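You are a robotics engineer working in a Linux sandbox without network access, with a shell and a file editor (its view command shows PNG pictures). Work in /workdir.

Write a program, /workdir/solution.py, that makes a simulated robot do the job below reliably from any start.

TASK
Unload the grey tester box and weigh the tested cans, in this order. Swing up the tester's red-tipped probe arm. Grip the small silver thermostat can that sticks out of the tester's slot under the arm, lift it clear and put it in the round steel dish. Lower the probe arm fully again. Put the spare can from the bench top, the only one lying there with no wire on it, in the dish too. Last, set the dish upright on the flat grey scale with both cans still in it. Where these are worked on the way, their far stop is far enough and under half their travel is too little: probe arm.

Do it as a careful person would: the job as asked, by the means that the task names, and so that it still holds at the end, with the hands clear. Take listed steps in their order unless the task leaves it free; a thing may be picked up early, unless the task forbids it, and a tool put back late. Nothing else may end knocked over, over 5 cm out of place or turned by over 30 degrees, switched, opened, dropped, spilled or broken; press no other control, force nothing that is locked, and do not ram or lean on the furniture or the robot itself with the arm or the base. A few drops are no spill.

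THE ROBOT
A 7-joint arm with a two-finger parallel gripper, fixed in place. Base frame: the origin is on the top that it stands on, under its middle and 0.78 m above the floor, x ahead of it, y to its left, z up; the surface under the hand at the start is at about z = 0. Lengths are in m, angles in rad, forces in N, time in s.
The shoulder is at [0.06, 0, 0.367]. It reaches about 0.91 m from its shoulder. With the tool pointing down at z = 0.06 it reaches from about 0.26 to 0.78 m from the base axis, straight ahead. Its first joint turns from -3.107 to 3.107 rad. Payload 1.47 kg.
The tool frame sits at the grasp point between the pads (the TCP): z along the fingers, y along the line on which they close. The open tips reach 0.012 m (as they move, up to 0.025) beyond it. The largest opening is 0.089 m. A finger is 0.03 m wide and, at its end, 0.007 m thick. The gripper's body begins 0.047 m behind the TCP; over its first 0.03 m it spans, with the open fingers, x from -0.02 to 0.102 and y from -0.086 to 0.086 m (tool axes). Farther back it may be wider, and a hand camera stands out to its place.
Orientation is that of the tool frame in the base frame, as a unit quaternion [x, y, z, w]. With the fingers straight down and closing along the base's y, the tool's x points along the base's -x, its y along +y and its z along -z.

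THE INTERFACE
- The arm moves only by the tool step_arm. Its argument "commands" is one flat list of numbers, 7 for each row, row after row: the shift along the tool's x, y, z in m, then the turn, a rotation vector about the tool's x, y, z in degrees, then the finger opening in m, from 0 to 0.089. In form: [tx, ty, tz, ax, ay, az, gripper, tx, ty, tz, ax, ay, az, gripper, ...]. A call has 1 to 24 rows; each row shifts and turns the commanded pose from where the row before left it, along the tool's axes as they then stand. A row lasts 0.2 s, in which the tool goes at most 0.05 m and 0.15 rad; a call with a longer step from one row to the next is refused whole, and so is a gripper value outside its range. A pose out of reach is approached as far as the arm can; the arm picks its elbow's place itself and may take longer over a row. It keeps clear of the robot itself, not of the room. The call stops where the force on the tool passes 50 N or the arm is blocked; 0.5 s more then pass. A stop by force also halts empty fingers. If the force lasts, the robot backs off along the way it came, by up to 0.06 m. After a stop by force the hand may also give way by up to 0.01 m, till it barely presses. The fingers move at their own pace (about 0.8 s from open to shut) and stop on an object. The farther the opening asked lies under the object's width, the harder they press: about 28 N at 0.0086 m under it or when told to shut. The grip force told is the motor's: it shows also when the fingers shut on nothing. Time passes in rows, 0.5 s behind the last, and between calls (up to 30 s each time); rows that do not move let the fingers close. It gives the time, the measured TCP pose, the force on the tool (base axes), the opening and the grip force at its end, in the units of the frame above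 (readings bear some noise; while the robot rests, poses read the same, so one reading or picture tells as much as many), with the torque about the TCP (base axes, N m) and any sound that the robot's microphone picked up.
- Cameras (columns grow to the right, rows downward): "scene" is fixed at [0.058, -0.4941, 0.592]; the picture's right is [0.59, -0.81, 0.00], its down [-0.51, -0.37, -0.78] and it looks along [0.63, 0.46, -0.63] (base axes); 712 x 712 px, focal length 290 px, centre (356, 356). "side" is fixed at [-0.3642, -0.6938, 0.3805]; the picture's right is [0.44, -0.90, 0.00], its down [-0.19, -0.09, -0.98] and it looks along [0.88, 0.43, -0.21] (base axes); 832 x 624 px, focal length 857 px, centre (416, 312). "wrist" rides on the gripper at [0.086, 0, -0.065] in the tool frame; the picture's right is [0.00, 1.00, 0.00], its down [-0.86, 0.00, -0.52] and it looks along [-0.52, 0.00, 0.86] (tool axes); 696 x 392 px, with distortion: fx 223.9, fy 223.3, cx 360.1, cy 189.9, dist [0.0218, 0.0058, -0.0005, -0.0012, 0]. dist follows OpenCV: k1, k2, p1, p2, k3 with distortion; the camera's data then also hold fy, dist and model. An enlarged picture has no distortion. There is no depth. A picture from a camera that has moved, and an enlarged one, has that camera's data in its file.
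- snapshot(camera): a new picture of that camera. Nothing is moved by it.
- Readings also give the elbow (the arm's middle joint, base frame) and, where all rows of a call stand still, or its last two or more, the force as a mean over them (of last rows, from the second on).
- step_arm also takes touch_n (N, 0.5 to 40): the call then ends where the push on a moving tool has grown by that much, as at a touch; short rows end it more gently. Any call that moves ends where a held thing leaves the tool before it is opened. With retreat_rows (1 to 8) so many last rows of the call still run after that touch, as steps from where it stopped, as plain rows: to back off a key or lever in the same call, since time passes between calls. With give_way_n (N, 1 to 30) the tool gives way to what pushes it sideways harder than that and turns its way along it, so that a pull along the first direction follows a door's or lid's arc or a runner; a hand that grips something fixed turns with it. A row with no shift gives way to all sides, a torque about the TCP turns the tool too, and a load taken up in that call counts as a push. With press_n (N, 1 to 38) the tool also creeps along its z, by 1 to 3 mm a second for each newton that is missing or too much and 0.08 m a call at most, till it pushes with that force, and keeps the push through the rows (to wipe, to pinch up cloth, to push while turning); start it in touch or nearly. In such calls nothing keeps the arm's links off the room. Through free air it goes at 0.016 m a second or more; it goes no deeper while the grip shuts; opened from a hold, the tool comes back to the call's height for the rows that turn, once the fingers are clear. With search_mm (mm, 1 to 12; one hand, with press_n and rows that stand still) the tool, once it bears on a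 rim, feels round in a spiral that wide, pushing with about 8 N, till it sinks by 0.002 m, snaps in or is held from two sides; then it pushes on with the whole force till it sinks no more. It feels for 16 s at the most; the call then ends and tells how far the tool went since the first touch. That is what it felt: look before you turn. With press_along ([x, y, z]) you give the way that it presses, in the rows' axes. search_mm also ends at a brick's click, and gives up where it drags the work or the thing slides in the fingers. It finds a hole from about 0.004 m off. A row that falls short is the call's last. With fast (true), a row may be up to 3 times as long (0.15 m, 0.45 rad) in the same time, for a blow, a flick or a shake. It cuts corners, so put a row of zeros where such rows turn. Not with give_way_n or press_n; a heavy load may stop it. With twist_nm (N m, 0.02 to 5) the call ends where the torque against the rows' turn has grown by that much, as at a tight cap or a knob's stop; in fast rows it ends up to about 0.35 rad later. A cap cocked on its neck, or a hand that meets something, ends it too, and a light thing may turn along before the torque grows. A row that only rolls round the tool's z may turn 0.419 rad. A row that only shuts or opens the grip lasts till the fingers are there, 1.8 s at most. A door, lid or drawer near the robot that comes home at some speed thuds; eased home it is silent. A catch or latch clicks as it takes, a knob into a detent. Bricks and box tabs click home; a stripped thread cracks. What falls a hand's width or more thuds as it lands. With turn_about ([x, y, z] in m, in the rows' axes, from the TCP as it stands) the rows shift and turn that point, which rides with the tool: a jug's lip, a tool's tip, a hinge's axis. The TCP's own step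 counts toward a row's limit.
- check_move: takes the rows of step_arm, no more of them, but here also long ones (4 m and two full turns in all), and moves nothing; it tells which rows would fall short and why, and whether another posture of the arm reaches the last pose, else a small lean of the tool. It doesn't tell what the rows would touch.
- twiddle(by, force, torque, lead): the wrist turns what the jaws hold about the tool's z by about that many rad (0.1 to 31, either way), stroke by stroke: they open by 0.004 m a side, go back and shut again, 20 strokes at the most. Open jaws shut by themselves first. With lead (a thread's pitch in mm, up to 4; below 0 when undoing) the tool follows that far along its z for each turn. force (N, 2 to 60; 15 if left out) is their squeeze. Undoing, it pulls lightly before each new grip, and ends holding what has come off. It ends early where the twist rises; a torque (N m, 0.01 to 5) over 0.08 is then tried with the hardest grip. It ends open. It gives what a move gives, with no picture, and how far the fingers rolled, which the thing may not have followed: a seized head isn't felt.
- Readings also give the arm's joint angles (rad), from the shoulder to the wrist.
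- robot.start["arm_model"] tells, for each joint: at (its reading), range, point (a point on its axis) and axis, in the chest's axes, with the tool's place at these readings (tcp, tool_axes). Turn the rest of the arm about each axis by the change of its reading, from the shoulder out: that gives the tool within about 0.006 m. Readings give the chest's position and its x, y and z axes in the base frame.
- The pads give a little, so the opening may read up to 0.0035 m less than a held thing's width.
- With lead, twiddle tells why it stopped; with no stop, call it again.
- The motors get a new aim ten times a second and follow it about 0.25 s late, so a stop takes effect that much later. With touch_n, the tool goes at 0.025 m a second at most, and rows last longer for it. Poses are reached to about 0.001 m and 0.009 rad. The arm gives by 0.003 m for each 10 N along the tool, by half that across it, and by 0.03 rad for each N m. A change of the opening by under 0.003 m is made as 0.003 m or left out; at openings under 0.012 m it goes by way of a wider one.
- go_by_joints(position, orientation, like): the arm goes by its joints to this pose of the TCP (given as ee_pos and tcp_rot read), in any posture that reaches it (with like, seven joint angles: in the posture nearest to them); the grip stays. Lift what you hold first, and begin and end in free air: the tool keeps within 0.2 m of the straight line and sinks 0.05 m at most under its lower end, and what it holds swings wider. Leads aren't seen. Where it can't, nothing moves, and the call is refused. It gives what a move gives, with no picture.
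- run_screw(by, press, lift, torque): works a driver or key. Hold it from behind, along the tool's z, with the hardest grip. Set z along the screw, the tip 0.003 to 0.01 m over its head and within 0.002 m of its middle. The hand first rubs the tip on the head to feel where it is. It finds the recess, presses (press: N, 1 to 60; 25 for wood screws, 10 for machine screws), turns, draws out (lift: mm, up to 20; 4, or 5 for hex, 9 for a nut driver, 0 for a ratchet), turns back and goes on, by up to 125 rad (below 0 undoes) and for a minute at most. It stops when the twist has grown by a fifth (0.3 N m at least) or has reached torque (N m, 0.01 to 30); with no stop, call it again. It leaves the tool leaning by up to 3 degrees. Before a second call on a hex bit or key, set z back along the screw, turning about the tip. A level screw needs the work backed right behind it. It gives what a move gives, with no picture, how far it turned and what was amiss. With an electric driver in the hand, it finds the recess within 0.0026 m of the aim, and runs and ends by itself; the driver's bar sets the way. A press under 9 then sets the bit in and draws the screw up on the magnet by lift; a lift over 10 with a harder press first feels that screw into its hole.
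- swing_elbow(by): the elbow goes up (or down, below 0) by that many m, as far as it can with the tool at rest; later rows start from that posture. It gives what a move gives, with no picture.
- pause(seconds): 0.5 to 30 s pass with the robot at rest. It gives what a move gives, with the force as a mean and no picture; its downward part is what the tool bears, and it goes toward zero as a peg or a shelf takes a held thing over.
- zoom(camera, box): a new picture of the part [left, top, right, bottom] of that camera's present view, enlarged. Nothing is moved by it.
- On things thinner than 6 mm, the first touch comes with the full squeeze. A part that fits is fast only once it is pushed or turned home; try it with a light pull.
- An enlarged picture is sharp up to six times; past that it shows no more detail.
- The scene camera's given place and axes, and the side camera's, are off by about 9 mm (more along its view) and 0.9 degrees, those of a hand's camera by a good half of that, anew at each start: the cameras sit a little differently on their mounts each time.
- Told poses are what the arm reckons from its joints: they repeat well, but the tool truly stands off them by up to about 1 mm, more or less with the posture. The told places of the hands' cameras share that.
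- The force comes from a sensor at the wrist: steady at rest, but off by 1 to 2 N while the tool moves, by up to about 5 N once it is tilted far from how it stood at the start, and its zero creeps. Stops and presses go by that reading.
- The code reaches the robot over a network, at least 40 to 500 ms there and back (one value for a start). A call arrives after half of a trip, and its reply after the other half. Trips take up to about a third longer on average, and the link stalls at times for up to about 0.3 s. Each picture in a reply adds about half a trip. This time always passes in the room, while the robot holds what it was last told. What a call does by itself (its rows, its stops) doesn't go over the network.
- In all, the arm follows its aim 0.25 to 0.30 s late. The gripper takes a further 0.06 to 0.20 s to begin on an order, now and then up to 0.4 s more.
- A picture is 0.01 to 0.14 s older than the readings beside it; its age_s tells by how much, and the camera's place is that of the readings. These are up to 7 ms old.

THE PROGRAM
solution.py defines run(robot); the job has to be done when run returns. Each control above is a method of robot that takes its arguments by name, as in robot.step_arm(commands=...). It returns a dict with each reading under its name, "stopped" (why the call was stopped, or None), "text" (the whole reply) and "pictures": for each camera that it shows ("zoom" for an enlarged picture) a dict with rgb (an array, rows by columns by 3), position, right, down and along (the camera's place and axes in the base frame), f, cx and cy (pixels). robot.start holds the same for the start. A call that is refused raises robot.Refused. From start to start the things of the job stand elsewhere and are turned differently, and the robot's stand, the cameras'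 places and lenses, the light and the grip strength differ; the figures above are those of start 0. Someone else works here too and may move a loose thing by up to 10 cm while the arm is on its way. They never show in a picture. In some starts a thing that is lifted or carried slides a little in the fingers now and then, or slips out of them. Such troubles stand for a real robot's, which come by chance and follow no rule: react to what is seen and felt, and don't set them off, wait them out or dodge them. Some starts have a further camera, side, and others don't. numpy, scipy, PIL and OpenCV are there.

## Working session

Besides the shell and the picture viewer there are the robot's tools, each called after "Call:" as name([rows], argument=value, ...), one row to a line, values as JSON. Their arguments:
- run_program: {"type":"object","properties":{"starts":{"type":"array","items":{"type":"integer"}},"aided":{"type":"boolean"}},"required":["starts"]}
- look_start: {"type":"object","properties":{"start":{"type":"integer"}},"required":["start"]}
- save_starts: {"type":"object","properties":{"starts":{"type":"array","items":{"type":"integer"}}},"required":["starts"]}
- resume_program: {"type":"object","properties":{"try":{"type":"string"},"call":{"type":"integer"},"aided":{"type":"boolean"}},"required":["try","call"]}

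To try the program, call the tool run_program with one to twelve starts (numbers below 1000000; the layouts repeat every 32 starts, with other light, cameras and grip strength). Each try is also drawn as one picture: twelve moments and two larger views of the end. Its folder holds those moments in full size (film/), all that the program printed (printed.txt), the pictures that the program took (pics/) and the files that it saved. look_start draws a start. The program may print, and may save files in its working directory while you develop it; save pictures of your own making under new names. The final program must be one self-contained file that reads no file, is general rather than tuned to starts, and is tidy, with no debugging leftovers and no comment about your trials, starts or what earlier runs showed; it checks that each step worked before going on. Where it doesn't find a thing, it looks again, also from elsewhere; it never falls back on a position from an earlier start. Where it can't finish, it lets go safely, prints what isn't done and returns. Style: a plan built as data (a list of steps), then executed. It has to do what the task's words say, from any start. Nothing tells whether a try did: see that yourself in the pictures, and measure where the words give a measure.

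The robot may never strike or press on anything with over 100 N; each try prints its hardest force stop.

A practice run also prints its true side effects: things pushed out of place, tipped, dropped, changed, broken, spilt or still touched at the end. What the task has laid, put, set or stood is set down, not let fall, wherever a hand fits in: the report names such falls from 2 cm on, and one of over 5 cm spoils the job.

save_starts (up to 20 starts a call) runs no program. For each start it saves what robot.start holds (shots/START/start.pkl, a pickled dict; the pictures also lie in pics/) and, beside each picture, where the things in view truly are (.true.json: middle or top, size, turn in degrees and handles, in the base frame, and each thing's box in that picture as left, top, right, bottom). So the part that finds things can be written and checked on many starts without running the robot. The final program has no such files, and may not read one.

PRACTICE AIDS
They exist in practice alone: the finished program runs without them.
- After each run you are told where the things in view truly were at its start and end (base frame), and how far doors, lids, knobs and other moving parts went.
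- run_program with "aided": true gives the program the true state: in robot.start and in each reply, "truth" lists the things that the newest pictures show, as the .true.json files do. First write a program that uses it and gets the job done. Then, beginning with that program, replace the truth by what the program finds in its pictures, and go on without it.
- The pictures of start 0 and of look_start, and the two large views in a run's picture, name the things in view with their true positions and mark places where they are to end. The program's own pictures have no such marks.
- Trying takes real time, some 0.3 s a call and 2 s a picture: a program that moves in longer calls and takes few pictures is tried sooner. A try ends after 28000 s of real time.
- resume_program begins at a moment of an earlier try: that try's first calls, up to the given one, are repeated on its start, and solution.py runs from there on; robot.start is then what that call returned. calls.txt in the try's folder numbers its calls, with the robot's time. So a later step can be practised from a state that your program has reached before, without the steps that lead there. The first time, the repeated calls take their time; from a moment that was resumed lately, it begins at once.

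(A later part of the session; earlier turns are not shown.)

View /workdir/v/a.jpg

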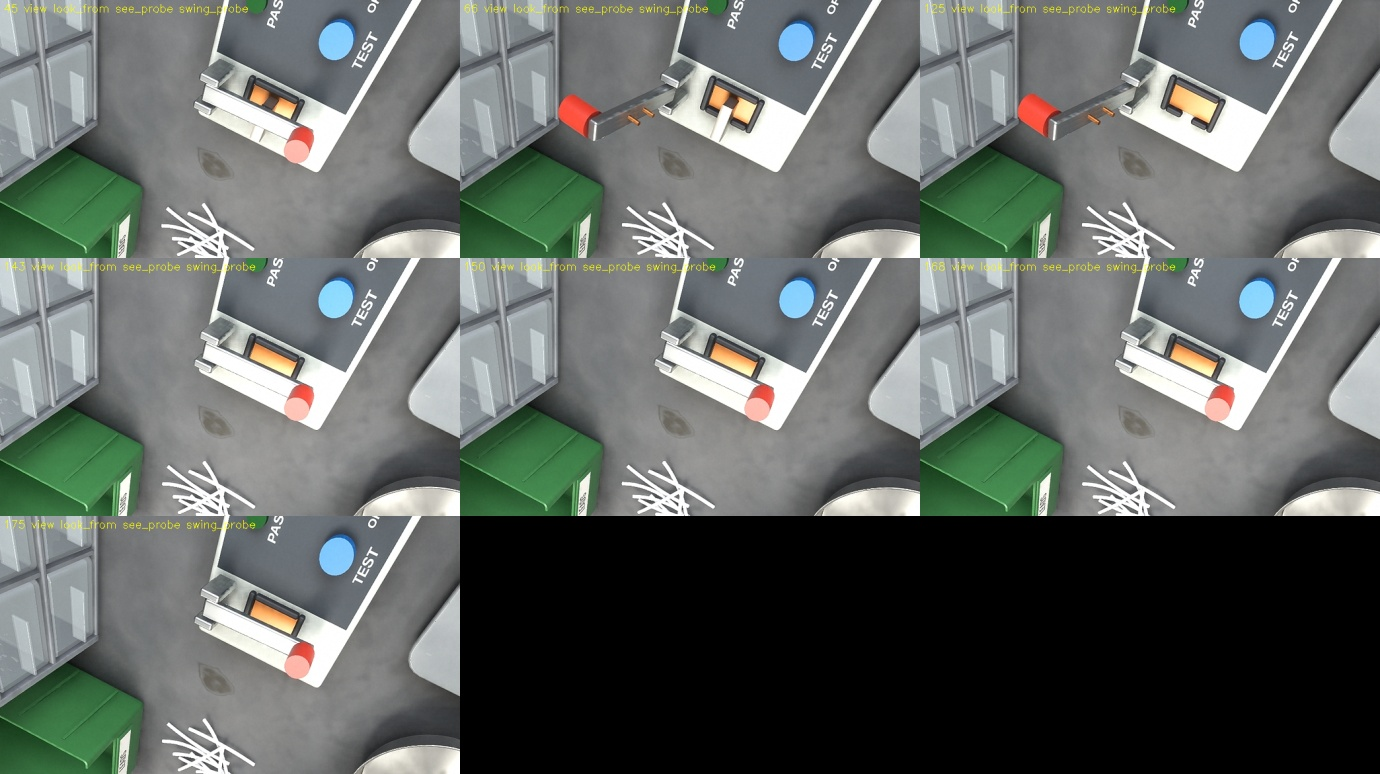

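```bash
cd /workdir && ls && wc -l src/*.py && cat mk.sh && cat src/10_base.py src/20_view.py
```

```text
__pycache__
body.py
body_collect.py
body_full.py
data.py
devlib.py
devtail.py
kin.py
mk.sh
mock.py
pics
prep.py
rs.py
runs
shots
solution.py
src
src_ok014
start0
summ.py
t2.py
t3.py
t4.py
t_tester.py
tile.py
v
vw.py
   64 src/10_base.py
   59 src/20_view.py
   87 src/30_tester.py
  179 src/40_outline.py
  258 src/50_hand.py
  563 src/60_job.py
 1210 total
#!/bin/sh
# mk.sh [dev]: build solution.py
cd /workdir; if [ "$1" = dev ]; then cat src/*.py devtail.py > solution.py; else cat src/*.py > solution.py; fi; python3 -m py_compile solution.py
"""Unload the tester, put both cans in the steel dish and set the dish on the scale.

Everything is found with the wrist camera, whose mount is first calibrated on the tester.
The job is the list PLAN at the end; each step checks its own result.
"""
from collections import namedtuple

import cv2
import numpy as np
from scipy.optimize import least_squares
from scipy.spatial.transform import Rotation

UP = np.array([0.0, 0.0, 1.0])


class Trouble(Exception):
    """A step cannot be finished."""


class OutOfReach(Trouble):
    """None of the poses that would do is clear and in reach."""


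class Slipped(Trouble):
    """The held thing has left the fingers."""


def unit(vector):
    vector = np.asarray(vector, float)
    return vector / np.linalg.norm(vector)


def level(point, z=0.0):
    return np.array([point[0], point[1], z])


def span(point):
    """Horizontal length."""
    return float(np.hypot(point[0], point[1]))


def heading(yaw):
    return np.array([np.cos(yaw), np.sin(yaw), 0.0])


def bearing(vector):
    return float(np.arctan2(vector[1], vector[0]))


def turn(axis, angle):
    return Rotation.from_rotvec(unit(axis) * angle).as_matrix()


def axes_from(z, x):
    """The frame with this z axis and its x axis as near to x as can be."""
    z = unit(z)
    x = unit(x - z * np.dot(x, z))
    return np.column_stack([x, np.cross(z, x), z])


def grid(*ranges):
    return np.stack(np.meshgrid(*ranges, indexing="ij"), -1).reshape(-1, len(ranges))


# ---------------------------------------------------------------- pictures

class View:
    """An enlarged wrist picture; mount is the camera's error on the hand (shift, turn)."""

    def __init__(self, picture, mount):
        self.rgb = cv2.GaussianBlur(picture["rgb"].astype(np.float32), (0, 0), 0.7)
        self.f = picture["f"]
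        self.middle = np.array([picture["cx"], picture["cy"]])
        self.told_place = np.array(picture["position"])
        self.told_axes = axes_from(picture["along"], np.array(picture["right"]))
        self.fields = {}
        self.set_mount(mount)

    def set_mount(self, mount):
        self.place = self.told_place + self.told_axes @ mount[:3]
        self.axes = self.told_axes @ Rotation.from_rotvec(mount[3:]).as_matrix()

    def project(self, points):
        local = (points - self.place) @ self.axes
        return self.middle + self.f * local[..., :2] / np.maximum(local[..., 2:], 1e-3)

    def shows(self, points, border=2):
        pixels = self.project(points)
        size = np.array(self.rgb.shape[1::-1])
        return np.all((pixels > border) & (pixels < size - 1 - border), axis=-1)

    def on_level(self, pixel, z):
        ray = self.axes @ np.append((pixel - self.middle) / self.f, 1.0)
        return self.place + ray * (z - self.place[2]) / ray[2]

    def scale_at(self, point):
        """Pixels per metre."""
        return self.f / np.dot(point - self.place, self.axes[:, 2])

    def sample(self, points, image=None):
        """Bilinear values at points of shape (rows, columns, 3)."""
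        pixels = self.project(points).astype(np.float32)
        return cv2.remap(self.rgb if image is None else image, pixels, None, cv2.INTER_LINEAR,
                         borderMode=cv2.BORDER_REPLICATE)

    def edges(self, point):
        """The picture's edge field, smoothed over about half a millimetre at this point."""
        blur = max(0.7, round(0.0005 * self.scale_at(point) * 2) / 2)
        if blur not in self.fields:
            self.fields[blur] = edge_field(self.rgb, blur)
        return self.fields[blur]


class Patch:
    """A level square of sample points; its columns run along yaw."""

    def __init__(self, centre, half, step, yaw=0.0):
        ticks = np.arange(-round(half / step), round(half / step) + 1) * step
        self.step = step
        self.points = (centre + ticks[None, :, None] * heading(yaw)
                       + ticks[:, None, None] * heading(yaw + np.pi / 2))
```

```bash
cd /workdir && cat src/30_tester.py src/40_outline.py
```

```text
# ---------------------------------------------------------------- the tester

# Tester frame: origin under the hinge, x along the hinge towards the panel, y to the back.
# Its coloured round parts, by colour channel: middle and radius.
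RED, GREEN, BLUE = 0, 1, 2
MARKS = {RED: ((0.0, -0.079, 0.0905), 0.009), GREEN: ((0.06, -0.009, 0.0525), 0.0065),
         BLUE: ((0.06, -0.069, 0.0545), 0.0105)}


class Tester:
    def __init__(self, x, y, yaw):
        self.origin, self.yaw = np.array([x, y, 0.0]), yaw
        self.axes = turn(UP, yaw)
        self.side, self.back = self.axes[:, 0], self.axes[:, 1]

    def at(self, local):
        return self.origin + np.asarray(local) @ self.axes.T

    def local(self, points):
        return (points - self.origin) @ self.axes


def colour_spots(view, channel):
    """Middle and radius, in pixels, of each compact spot of a primary colour."""
    rgb = view.rgb
    rival = {RED: rgb[..., GREEN], GREEN: rgb[..., [RED, BLUE]].max(-1), BLUE: rgb[..., RED]}[channel]
    purity = (rgb[..., channel] - rival) / (rgb[..., channel] + 15)
    if channel == RED:
        copper = rgb[..., GREEN] - rgb[..., BLUE] > 0.22 * (rgb[..., RED] - rgb[..., BLUE])
        purity[copper] = 0
    spots = []
    for least in {RED: (0.25, 0.15), GREEN: (0.15, 0.25, 0.08), BLUE: (0.4, 0.3, 0.5, 0.18)}[channel]:
        mask = (purity > least).astype(np.uint8)
        for outline in cv2.findContours(mask, cv2.RETR_EXTERNAL, cv2.CHAIN_APPROX_NONE)[0]:
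            hull = cv2.moments(cv2.convexHull(outline))
            if hull["m00"] > max(10, 0.35 * np.pi * cv2.minEnclosingCircle(outline)[1] ** 2):
                middle = np.array([hull["m10"], hull["m01"]]) / hull["m00"]
                spots.append((middle, np.sqrt(hull["m00"] / np.pi) + 0.5))
    return spots


def mark_places(view, channel, z=None):
    """Pixel and place of each spot that has a mark's size at the mark's height."""
    middle, radius = MARKS[channel]
    found = []
    for pixel, size in colour_spots(view, channel):
        place = view.on_level(pixel, middle[2] if z is None else z)
        fits = view.shows(place, 1.15 * size) and 0.8 < size / view.scale_at(place) / radius < (1.9 if channel == RED else 1.5)
        if fits and all(span(place - other) > radius for _, other in found):
            found.append((pixel, place))
    return found


def spot_tester(view):
    """The tester, roughly, from its red knob and blue key; None if it is not in view."""
    offset = np.subtract(MARKS[BLUE][0], MARKS[RED][0])
    pairs = [(abs(span(key - knob) - span(offset)), knob, key)
             for _, knob in mark_places(view, RED) for _, key in mark_places(view, BLUE)]
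    miss, knob, key = min(pairs, key=lambda pair: pair[0], default=(np.inf, None, None))
    if miss > 0.008:
        return None
    yaw = bearing(key - knob) - bearing(offset)
    return Tester(*(knob - turn(UP, yaw) @ MARKS[RED][0])[:2], yaw)


def calibrate(views, rough):
    """Fit the camera's mount and the tester's pose together; gives both and the misfit."""
    seen = []
    for view in views:
        for channel, (middle, _) in MARKS.items():
            seen += [(view, middle, pixel) for pixel, place in mark_places(view, channel)
                     if span(place - rough.at(middle)) < 0.025]

    def misfit(values):
        tester = Tester(*values[6:])
        for view in views:
            view.set_mount(values[:6])
        errors = [(view.project(tester.at(middle)) - pixel) / view.scale_at(tester.at(middle))
                  for view, middle, pixel in seen]
        return np.concatenate([*errors, values[:3] * 0.1, values[3:6] * 0.05])

    if len(seen) < 8:
        return np.zeros(6), rough, np.inf
    fit = least_squares(misfit, [0] * 6 + [*rough.origin[:2], rough.yaw], loss="soft_l1", f_scale=0.0005)
    return fit.x[:6], Tester(*fit.x[6:]), float(np.sqrt(np.mean(misfit(fit.x) ** 2)))


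# ---------------------------------------------------------------- finding things by their edges

# A thing's pose; its place is the middle of its foot. Score: how well its edges show, 0 to about 1.
Found = namedtuple("Found", "shape place yaw score")


class Shape:
    """A thing's edges as short strokes: four sides of its top, and those of a box's walls."""

    def __init__(self, sides, size, yaws, step, walls=False):
        self.sides, self.size, self.height, self.yaws, self.step = sides, size, size[2], yaws, step
        self.strokes = np.concatenate(sides)
        self.faces = np.tile(UP, (len(self.strokes), 2, 1))
        if walls:
            self.add_walls()

    def add_walls(self):
        corners = rectangle(*self.size[:2])
        for index in range(4):
            before, here, after = corners[index - 1], corners[index], corners[(index + 1) % 4]
            wall, last_wall = unit(np.cross(after - here, UP)), unit(np.cross(here - before, UP))
            for start, end, faces in ((here, after, (wall, wall)),
                                      (here, here + self.height * UP, (wall, last_wall))):
                strokes = line_strokes(start, end, 0.002)
                self.strokes = np.concatenate([self.strokes, strokes])
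                self.faces = np.concatenate([self.faces, np.tile(faces, (len(strokes), 1, 1))])


def rectangle(length, width, z=0.0):
    return np.array([[x * length / 2, y * width / 2, z] for x, y in ((-1, -1), (1, -1), (1, 1), (-1, 1))])


def line_strokes(start, end, every, trim=0.0007):
    way = unit(end - start)
    points = np.linspace(start + trim * way, end - trim * way, round(np.linalg.norm(end - start) / every) + 1)
    return np.stack([points[:-1], points[1:]], 1)


def box_sides(length, width, height, every, trim=0.0007):
    corners = rectangle(length, width, height)
    return [line_strokes(corners[index - 1], corners[index], every, trim) for index in range(4)]


def ring_sides(radius, height):
    points = np.array([radius * heading(yaw) + height * UP for yaw in np.linspace(0, 2 * np.pi, 161)])
    return np.split(np.stack([points[:-1], points[1:]], 1), 4)


CANS = [Shape(box_sides(*size, 0.001), size, np.arange(0, np.pi, np.pi / 20), 0.001, walls=True)
        for size in ((0.03, 0.009, 0.018), (0.03, 0.018, 0.009))]
DISH = Shape(ring_sides(0.0745, 0.041), (0.149, 0.149, 0.042), [0.0], 0.002)
SCALE = Shape(box_sides(0.17, 0.22, 0.018, 0.003, 0.018), (0.17, 0.22, 0.018), np.arange(0, np.pi, np.pi / 48), 0.005)


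def edge_field(rgb, blur):
    """Edge direction at doubled angle, two channels; about 1 long at an edge, 0 where it is smooth."""
    image = np.log(cv2.GaussianBlur(rgb, (0, 0), blur) + 25)
    slope = cv2.Sobel(image, -1, 1, 0) + 1j * cv2.Sobel(image, -1, 0, 1)
    tensor = (slope ** 2).mean(-1)
    size = np.abs(tensor)
    faint = 5 * np.median(size) + (0.05 / blur) ** 2
    field = tensor / (0.6 * size + 0.6 * cv2.GaussianBlur(size, (0, 0), 2 * blur) + faint)
    return np.dstack([field.real, field.imag]).astype(np.float32)


def sweep(view, shape, centre, half, count):
    """The best places of a shape's top within half of centre, on centre's level."""
    reach = np.abs(shape.strokes[..., :2]).max() * 1.5
    points = Patch(centre + shape.height * UP, half + reach, shape.step).points
    shown = view.shows(points)
    if shown.sum() < 100:
        return []
    left, top, width, height = cv2.boundingRect(shown.astype(np.uint8))
    points, shown = (array[top:top + height, left:left + width] for array in (points, shown))
    field = edge_field(view.sample(points), 0.7) * shown[..., None]
    field = cv2.split(cv2.GaussianBlur(field, (0, 0), 0.6))
    radius = int(reach / shape.step) + 1
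    best, best_yaw = np.zeros(shown.shape, np.float32), np.zeros(shown.shape)
    for yaw in shape.yaws:
        total = 0
        for side in shape.sides:
            ends = (side[..., 0] + 1j * side[..., 1]) * np.exp(1j * yaw) / shape.step
            middle, way = ends.mean(1), ends[:, 1] - ends[:, 0]
            kernel = np.zeros((2 * radius + 1,) * 2, complex)
            cells = tuple(np.round(part).astype(int) + radius for part in (middle.imag, middle.real))
            np.add.at(kernel, cells, -(way / abs(way)) ** 2 / len(side))
            response = sum(cv2.filter2D(channel, -1, part.astype(np.float32), borderType=cv2.BORDER_CONSTANT)
                           for channel, part in zip(field, (kernel.real, kernel.imag)))
            total = total + np.sqrt(np.maximum(response, 0)) / 4
        best_yaw[total > best] = yaw
        best = np.maximum(best, total)
    best[np.abs(points - centre)[..., :2].max(-1) > half] = 0
    peaks = np.argwhere((best == cv2.dilate(best, np.ones((11, 11)))) & (best > 0.3))
    found = [Found(shape, level(points[r, c], centre[2]), best_yaw[r, c], best[r, c] ** 2) for r, c in peaks]
    return sorted(found, key=lambda thing: -thing.score)[:count]


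def edge_match(view, guess, poses):
    """How well the edges show in a view for each pose (shift in x and y, turn) about a guess."""
    shape = guess.shape
    eye = (view.place - guess.place - shape.strokes.mean(1)[:, None] @ turn(UP, guess.yaw).T)
    facing = ((shape.faces @ turn(UP, guess.yaw).T) * eye).sum(-1) / np.linalg.norm(eye, axis=-1)
    strokes = shape.strokes[facing.max(1) > 0.12]
    turns = Rotation.from_euler("z", guess.yaw + poses[:, 2]).as_matrix()
    points = np.einsum("pij,sej->psei", turns, strokes) + guess.place + (poses * (1, 1, 0))[:, None, None]
    ends = view.project(points)
    way = (ends[:, :, 1] - ends[:, :, 0]) @ (1, 1j)
    field = view.sample(points.mean(2), view.edges(guess.place)) @ (1, 1j)
    on_top = strokes[:, :, 2].min(1) > shape.height - 0.002
    weight = abs(way) * np.where(on_top, 1.0, 0.5) / abs(way).mean(1, keepdims=True)
    match = -(field * np.conj(way / abs(way)) ** 2).real * view.shows(points.mean(2))
    return (match * weight).sum(1) / weight.sum(1)


def refine(views, guess, slack=0.004):
    """The pose near a guess whose edges fit all views best."""
    twist = 0.0 if len(guess.shape.yaws) == 1 else 1.3 * guess.shape.yaws[1]
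    for shrink in (1, 0.3, 0.1):
        ticks = np.linspace(-1, 1, 11 if shrink == 1 else 7) * shrink
        poses = grid(ticks * slack, ticks * slack, np.unique(ticks * twist))
        scores = np.mean([edge_match(view, guess, poses) for view in views], 0)
        x, y, yaw = poses[scores.argmax()]
        guess = Found(guess.shape, guess.place + (x, y, 0), guess.yaw + yaw, float(scores.max()))
    return guess


def refine_apart(views, guess):
    """Like refine, for a thing that only some of the views show clearly."""
    *_, second, best = sorted((refine([view], guess, 0.002) for view in views), key=lambda thing: thing.score)
    return best._replace(score=0.7 * best.score + 0.3 * second.score)


def distinct(found):
    """The best of each group of finds that overlap, best first."""
    def covers(thing, point):
        local = (point - thing.place) @ turn(UP, thing.yaw)
        return np.all(np.abs(local[:2]) < np.divide(thing.shape.size[:2], 2) + 0.002)

    kept = []
    for thing in sorted(found, key=lambda thing: -thing.score):
        if not any(covers(other, thing.place) or covers(thing, other.place) for other in kept):
            kept.append(thing)
    return kept


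def best_fit(views, shape, centre, half, count=2):
    guesses = [guess for view in views for guess in sweep(view, shape, centre, half, count)]
    return max((refine(views, guess) for guess in guesses), key=lambda thing: thing.score, default=None)


def wire_strength(views, can):
    """How clearly a thin bright line leaves the middle of either long side of a can."""
    side, offset, slant = grid([-1, 1], np.arange(-0.004, 0.0041, 0.0007), np.arange(-0.5, 0.51, 0.1)).T
    ways = np.array([heading(yaw) for yaw in can.yaw + side * np.pi / 2 + slant])[:, None]
    roots = can.place + 0.006 * UP + offset[:, None, None] * heading(can.yaw)
    lines = roots + np.linspace(0.008, 0.04, 33)[:, None] * ways
    strengths = [0.0]
    for view in views:
        if view.shows(can.place, -30):
            left, middle, right = (np.log(view.sample(lines + shift * np.cross(UP, ways)).mean(-1) + 25)
                                   for shift in (-0.0022, 0, 0.0022))
            ridge = middle - np.maximum(left, right)
            strengths += [np.percentile(part, 30, axis=1).max() for part in (ridge[:, :20], ridge[:, 10:])]
    return float(max(strengths))


def scale_pan(views, scale):
    """The middle of the weighing pan, which lies away from the end with the dark tare button."""
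    def button(sign):
        axes = turn(UP, scale.yaw) * sign
        spots = [Patch(scale.place + axes @ (x, -0.086, 0) + scale.shape.height * UP, 0.006, 0.001).points
                 for x in (0.055, -0.055)]
        return np.mean([np.log(np.median(view.sample(spots[1])) / (np.median(view.sample(spots[0])) + 1) + 1e-3)
                        for view in views])

    sign = max((1, -1), key=button)
    return scale.place + sign * 0.018 * heading(scale.yaw + np.pi / 2) + scale.shape.height * UP, button(sign)
```

```bash
cd /workdir && cat src/50_hand.py
```

```text
# ---------------------------------------------------------------- the hand and the room it needs

Pose = namedtuple("Pose", "place axes")

OPEN, TIP = 0.089, 0.025  # widest opening; how far the nearly shut fingertips reach past the TCP
CAMERA = np.array([0.086, 0.0, -0.065])
CAMERA_AXES = axes_from([-0.5176, 0.0, 0.8556], np.array([0.0, 1.0, 0.0]))
GAZE = np.array([-np.sin(0.22), 0.0, np.cos(0.22)])  # middle of the view that the fingers leave free
DOWN = axes_from(-UP, heading(0))


def shifted(pose, shift):
    return Pose(pose.place + shift, pose.axes)


def backed(pose, distance):
    return shifted(pose, -distance * pose.axes[:, 2])


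def tips_at(point, axes):
    return Pose(point - TIP * axes[:, 2], axes)


def turned(pose, pivot, angle):
    """The pose turned about an upright axis through pivot."""
    spin = turn(UP, angle)
    return Pose(pivot + spin @ (pose.place - pivot), spin @ pose.axes)


def to_polar(pose):
    """Radius, bearing and height of a pose, then the tool's lean (two parts) and its roll."""
    own = turn(UP, -bearing(pose.place)) @ pose.axes
    lean = Rotation.align_vectors([own[:, 2]], [-UP])[0]
    roll = bearing(lean.inv().apply(own[:, 0]))
    return np.array([span(pose.place), bearing(pose.place), pose.place[2], *lean.as_rotvec()[:2], roll])


def from_polar(values):
    radius, yaw, z, *lean, roll = values
    axes = turn(UP, yaw) @ Rotation.from_rotvec([*lean, 0]).as_matrix() @ turn(UP, roll) @ DOWN
    return Pose(radius * heading(yaw) + z * UP, axes)


def box_skin(low, high, every):
    points = grid(*(np.linspace(a, b, int(np.ceil((b - a) / every)) + 1) for a, b in zip(low, high)))
    return points[(np.isclose(points, low) | np.isclose(points, high)).any(1)]


def hand_skin(opening):
    """Points on the fingers, the gripper's body and the camera, in the tool frame."""
    gap = opening / 2
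    finger = np.concatenate([
        box_skin((-0.015, gap, -0.012), (0.015, gap + 0.007, TIP - 0.001), 0.004),
        box_skin((-0.008, gap + 0.007, -0.012), (0.008, gap + 0.013, 0.016), 0.005),
        box_skin((-0.014, gap, -0.03), (0.014, gap + 0.02, -0.012), 0.006),
        box_skin((-0.013, gap, -0.05), (0.013, gap + 0.036, -0.03), 0.007),
        box_skin((-0.007, gap + 0.036, -0.07), (0.007, gap + 0.051, -0.04), 0.007)])
    return np.concatenate([
        finger, finger * (1, -1, 1),
        box_skin((-0.022, -0.052, -0.08), (0.027, 0.052, -0.047), 0.008),
        box_skin((-0.04, -0.052, -0.2), (0.04, 0.052, -0.08), 0.016),
        box_skin((-0.062, -0.018, -0.125), (-0.04, 0.018, -0.075), 0.012),
        box_skin((0.027, -0.007, -0.11), (0.07, 0.007, -0.07), 0.01),
        box_skin((0.068, -0.015, -0.088), (0.104, 0.015, -0.052), 0.009)])


class Block:
    """A box in the way, given by two corners in its own frame."""

    def __init__(self, low, high, origin=(0, 0, 0), axes=np.eye(3)):
        self.middle, self.half = origin + axes @ np.add(low, high) / 2, np.subtract(high, low) / 2
        self.axes = axes

    def distance(self, points):
        beyond = np.abs((points - self.middle) @ self.axes) - self.half
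        return (np.linalg.norm(np.maximum(beyond, 0), axis=1) + np.minimum(beyond.max(1), 0)).min()


LITTER = Block((-2, -2, -1), (2, 2, 0.035))  # whatever may lie about on the bench


class DishWall:
    def __init__(self, foot):
        self.foot = foot

    def distance(self, points):
        local = points - self.foot
        low, high = np.array([0.057, 0.006]), np.array([0.073, 0.040])
        section = np.column_stack([np.hypot(local[:, 0], local[:, 1]), local[:, 2]]) - low
        share = np.clip(section @ (high - low) / np.sum((high - low) ** 2), 0, 1)
        return np.linalg.norm(section - share[:, None] * (high - low), axis=1).min() - 0.002


def clearance(poses, skin, obstacles):
    """The least distance from a body carried through these poses to any obstacle."""
    points = np.concatenate([pose.place + skin @ pose.axes.T for pose in poses])
    return min(obstacle.distance(points) for obstacle in obstacles)


class ArmModel:
    """The arm's geometry as the robot tells it."""

    def __init__(self, start):
        model = start["arm_model"]
        self.at, self.range = np.array(model["at"]), np.array(model["range"])
        self.points = np.array(model["point"]) + start["chest position"]
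        self.hinges = np.array([unit(axis) for axis in model["axis"]])
        axes = Rotation.from_matrix(np.transpose(model["tool_axes"])).as_matrix()
        self.tool = Pose(np.array(model["tcp"]) + start["chest position"], axes)
        shoulder, elbow, wrist = self.points[[1, 3, 5]]
        self.length = np.linalg.norm(elbow - shoulder) + np.linalg.norm(wrist - elbow)
        self.wrist = (wrist - self.tool.place) @ axes

    def tool_pose(self, angles):
        place, axes = self.tool
        spins = Rotation.from_rotvec(self.hinges * (angles - self.at)[:, None]).as_matrix()
        for point, spin in zip(self.points[::-1], spins[::-1]):
            place, axes = point + spin @ (place - point), spin @ axes
        return Pose(place, axes)

    def angles(self, pose, like=None):
        """Joint angles for a pose, near like or else with the elbow up; None if there are none."""
        weights = 0.001
        if like is None:
            like = np.array([bearing(pose.place), 0, 0, 2.0, 0, 0.8, -to_polar(pose)[5]])
            weights = np.array([1, 0.1, 2, 0.1, 0.7, 0.1, 0.2]) * 0.001

        def misfit(angles):
            place, axes = self.tool_pose(angles)
            twist = Rotation.from_matrix(axes @ pose.axes.T).as_rotvec()
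            return np.concatenate([place - pose.place, 0.2 * twist, weights * (angles - like)])

        low, high = self.range.T + [[0.02], [-0.02]]
        fit = least_squares(misfit, np.clip(like, low, high), bounds=(low, high), gtol=1e-10, max_nfev=60)
        return fit.x if np.linalg.norm(fit.fun[:6]) < 0.001 else None

    def at_ease(self, pose):
        """Whether the arm takes this pose neither stretched, nor folded, nor wound up."""
        shoulder = (self.points[1] - pose.place) @ pose.axes
        reach = np.hypot(shoulder[2] - self.wrist[2], span(shoulder) - span(self.wrist))
        return 0.15 < reach < self.length - 0.016 and abs(to_polar(pose)[5]) < 2.4


class Hand:
    """Moves the tool. aim is the commanded pose; load holds points on a carried thing."""

    def __init__(self, robot):
        self.robot, self.reading = robot, robot.start
        self.model = ArmModel(robot.start)
        self.aim, self.opening, self.load = self.pose(), OPEN, None

    def pose(self):
        return Pose(np.array(self.reading["ee_pos"]), Rotation.from_quat(self.reading["tcp_rot"]).as_matrix())

    def width(self):
        return self.reading["opening"]

    def skin(self, opening=None):
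        skin = hand_skin(self.opening if opening is None else opening)
        return skin if self.load is None else np.concatenate([skin, self.load])

    def rows(self, poses, step, twist):
        rows, (place, axes) = [], self.aim
        for goal in poses:
            spin = Rotation.from_matrix(axes.T @ goal.axes).as_rotvec()
            count = max(1, int(np.ceil(max(np.linalg.norm(goal.place - place) / step, np.linalg.norm(spin) / twist))))
            for _ in range(count):
                rows.append([*(axes.T @ (goal.place - place) / count), *np.degrees(spin / count), self.opening])
                axes = axes @ Rotation.from_rotvec(spin / count).as_matrix()
            place, axes = goal
        return np.array(rows)

    def can_reach(self, poses):
        reply = self.robot.check_move(commands=self.rows(poses, np.inf, np.inf).ravel().tolist())
        return "would fall short" not in reply

    def note(self, reading, goal):
        """Take in the reply to a move; False if the robot stopped on the way."""
        self.reading = reading
        self.aim = self.pose() if reading["stopped"] else goal
        if self.load is not None and self.width() < 0.001:
            self.load = None
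            raise Slipped("it slipped out of the fingers")
        return not reading["stopped"]

    def send(self, poses, step, twist=0.12, **options):
        """Go through the poses on straight lines; False if the robot stopped on the way."""
        rows = self.rows(poses, step, twist)
        return all(self.note(self.robot.step_arm(commands=rows[first:first + 24].ravel().tolist(), **options),
                             poses[-1]) for first in range(0, len(rows), 24))

    def move(self, goal, step=0.02):
        """Go straight through free air, and make up for what is left over at the end."""
        for _ in range(3):
            if not self.send([goal], step):
                raise Trouble(f"the arm was stopped: {self.reading['stopped']}")
            place, axes = self.pose()
            miss = np.linalg.norm(place - goal.place)
            if miss < 0.0025 and Rotation.from_matrix(axes.T @ goal.axes).magnitude() < 0.025:
                return
            self.aim = self.pose()
        if miss > 0.006:
            raise Trouble("a pose was out of reach")

    def feel(self, goal, force, step=0.003):
        """Go straight towards a pose until something is touched; gives the distance left."""
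        way = unit(goal.place - self.aim.place)
        left = np.inf
        while not self.send([goal], step, touch_n=force):
            before, left = left, max(0.0, float(np.dot(goal.place - self.pose().place, way)))
            self.aim = shifted(goal, -left * way)
            if left > before - 0.0015 or left < 0.001:
                return left
        return 0.0

    def grip(self, opening):
        self.opening = opening
        self.send([self.aim], 1.0)

    def take(self, opening):
        """Shut the fingers on a thing, and follow where it draws the hand along their closing line."""
        before, line = self.pose().place, self.aim.axes[:, 1]
        self.grip(opening)
        self.send([shifted(self.aim, line * np.dot(self.pose().place - before, line))], 1.0)

    def let_go(self, opening):
        self.load = None
        self.grip(opening)

    def swing(self, goal, angles, leg=0.8):
        """Go by the joints to a pose in this posture, leg by leg; False if the robot finds no way."""
        now = np.array(self.reading["joint angles"])
        legs = np.linspace(now, angles, int(np.abs(angles - now)[:6].max() / leg) + 2)[1:]
        for pose, like in zip([*map(self.model.tool_pose, legs[:-1]), goal], legs):
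            try:
                reading = self.robot.go_by_joints(position=pose.place.tolist(), like=like.tolist(),
                                                  orientation=Rotation.from_matrix(pose.axes).as_quat().tolist())
            except self.robot.Refused:
                return False
            if not self.note(reading, pose):
                raise Trouble(f"the arm was stopped: {reading['stopped']}")
        return True

    def cross_to(self, goal, obstacles):
        """Rise no more than is needed and go to over a pose, elbow up; False if there is no clear way."""
        skin = self.skin(max(self.opening, self.width()))
        for height in (0.09, 0.11, 0.13, 0.15, 0.18, 0.22, 0.27, 0.36, 0.5, 0.58):
            start, end = (shifted(pose, max(0.0, height - pose.place[2]) * UP) for pose in (self.aim, goal))
            first, last = self.model.angles(start, np.array(self.reading["joint angles"])), self.model.angles(end)
            if first is None or last is None:
                continue
            down = [Pose(place, goal.axes) for place in np.linspace(end.place, goal.place, 8)]
            if (clearance(map(self.model.tool_pose, np.linspace(first, last, 25)), skin, obstacles + [LITTER]) > 0.012
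                    and clearance(down, skin, obstacles) > 0.004):
                if height > self.aim.place[2] or self.load is None and abs(self.width() - self.opening) > 0.003:
                    self.move(start, 0.04)
                return self.swing(end, last)
        return False
```

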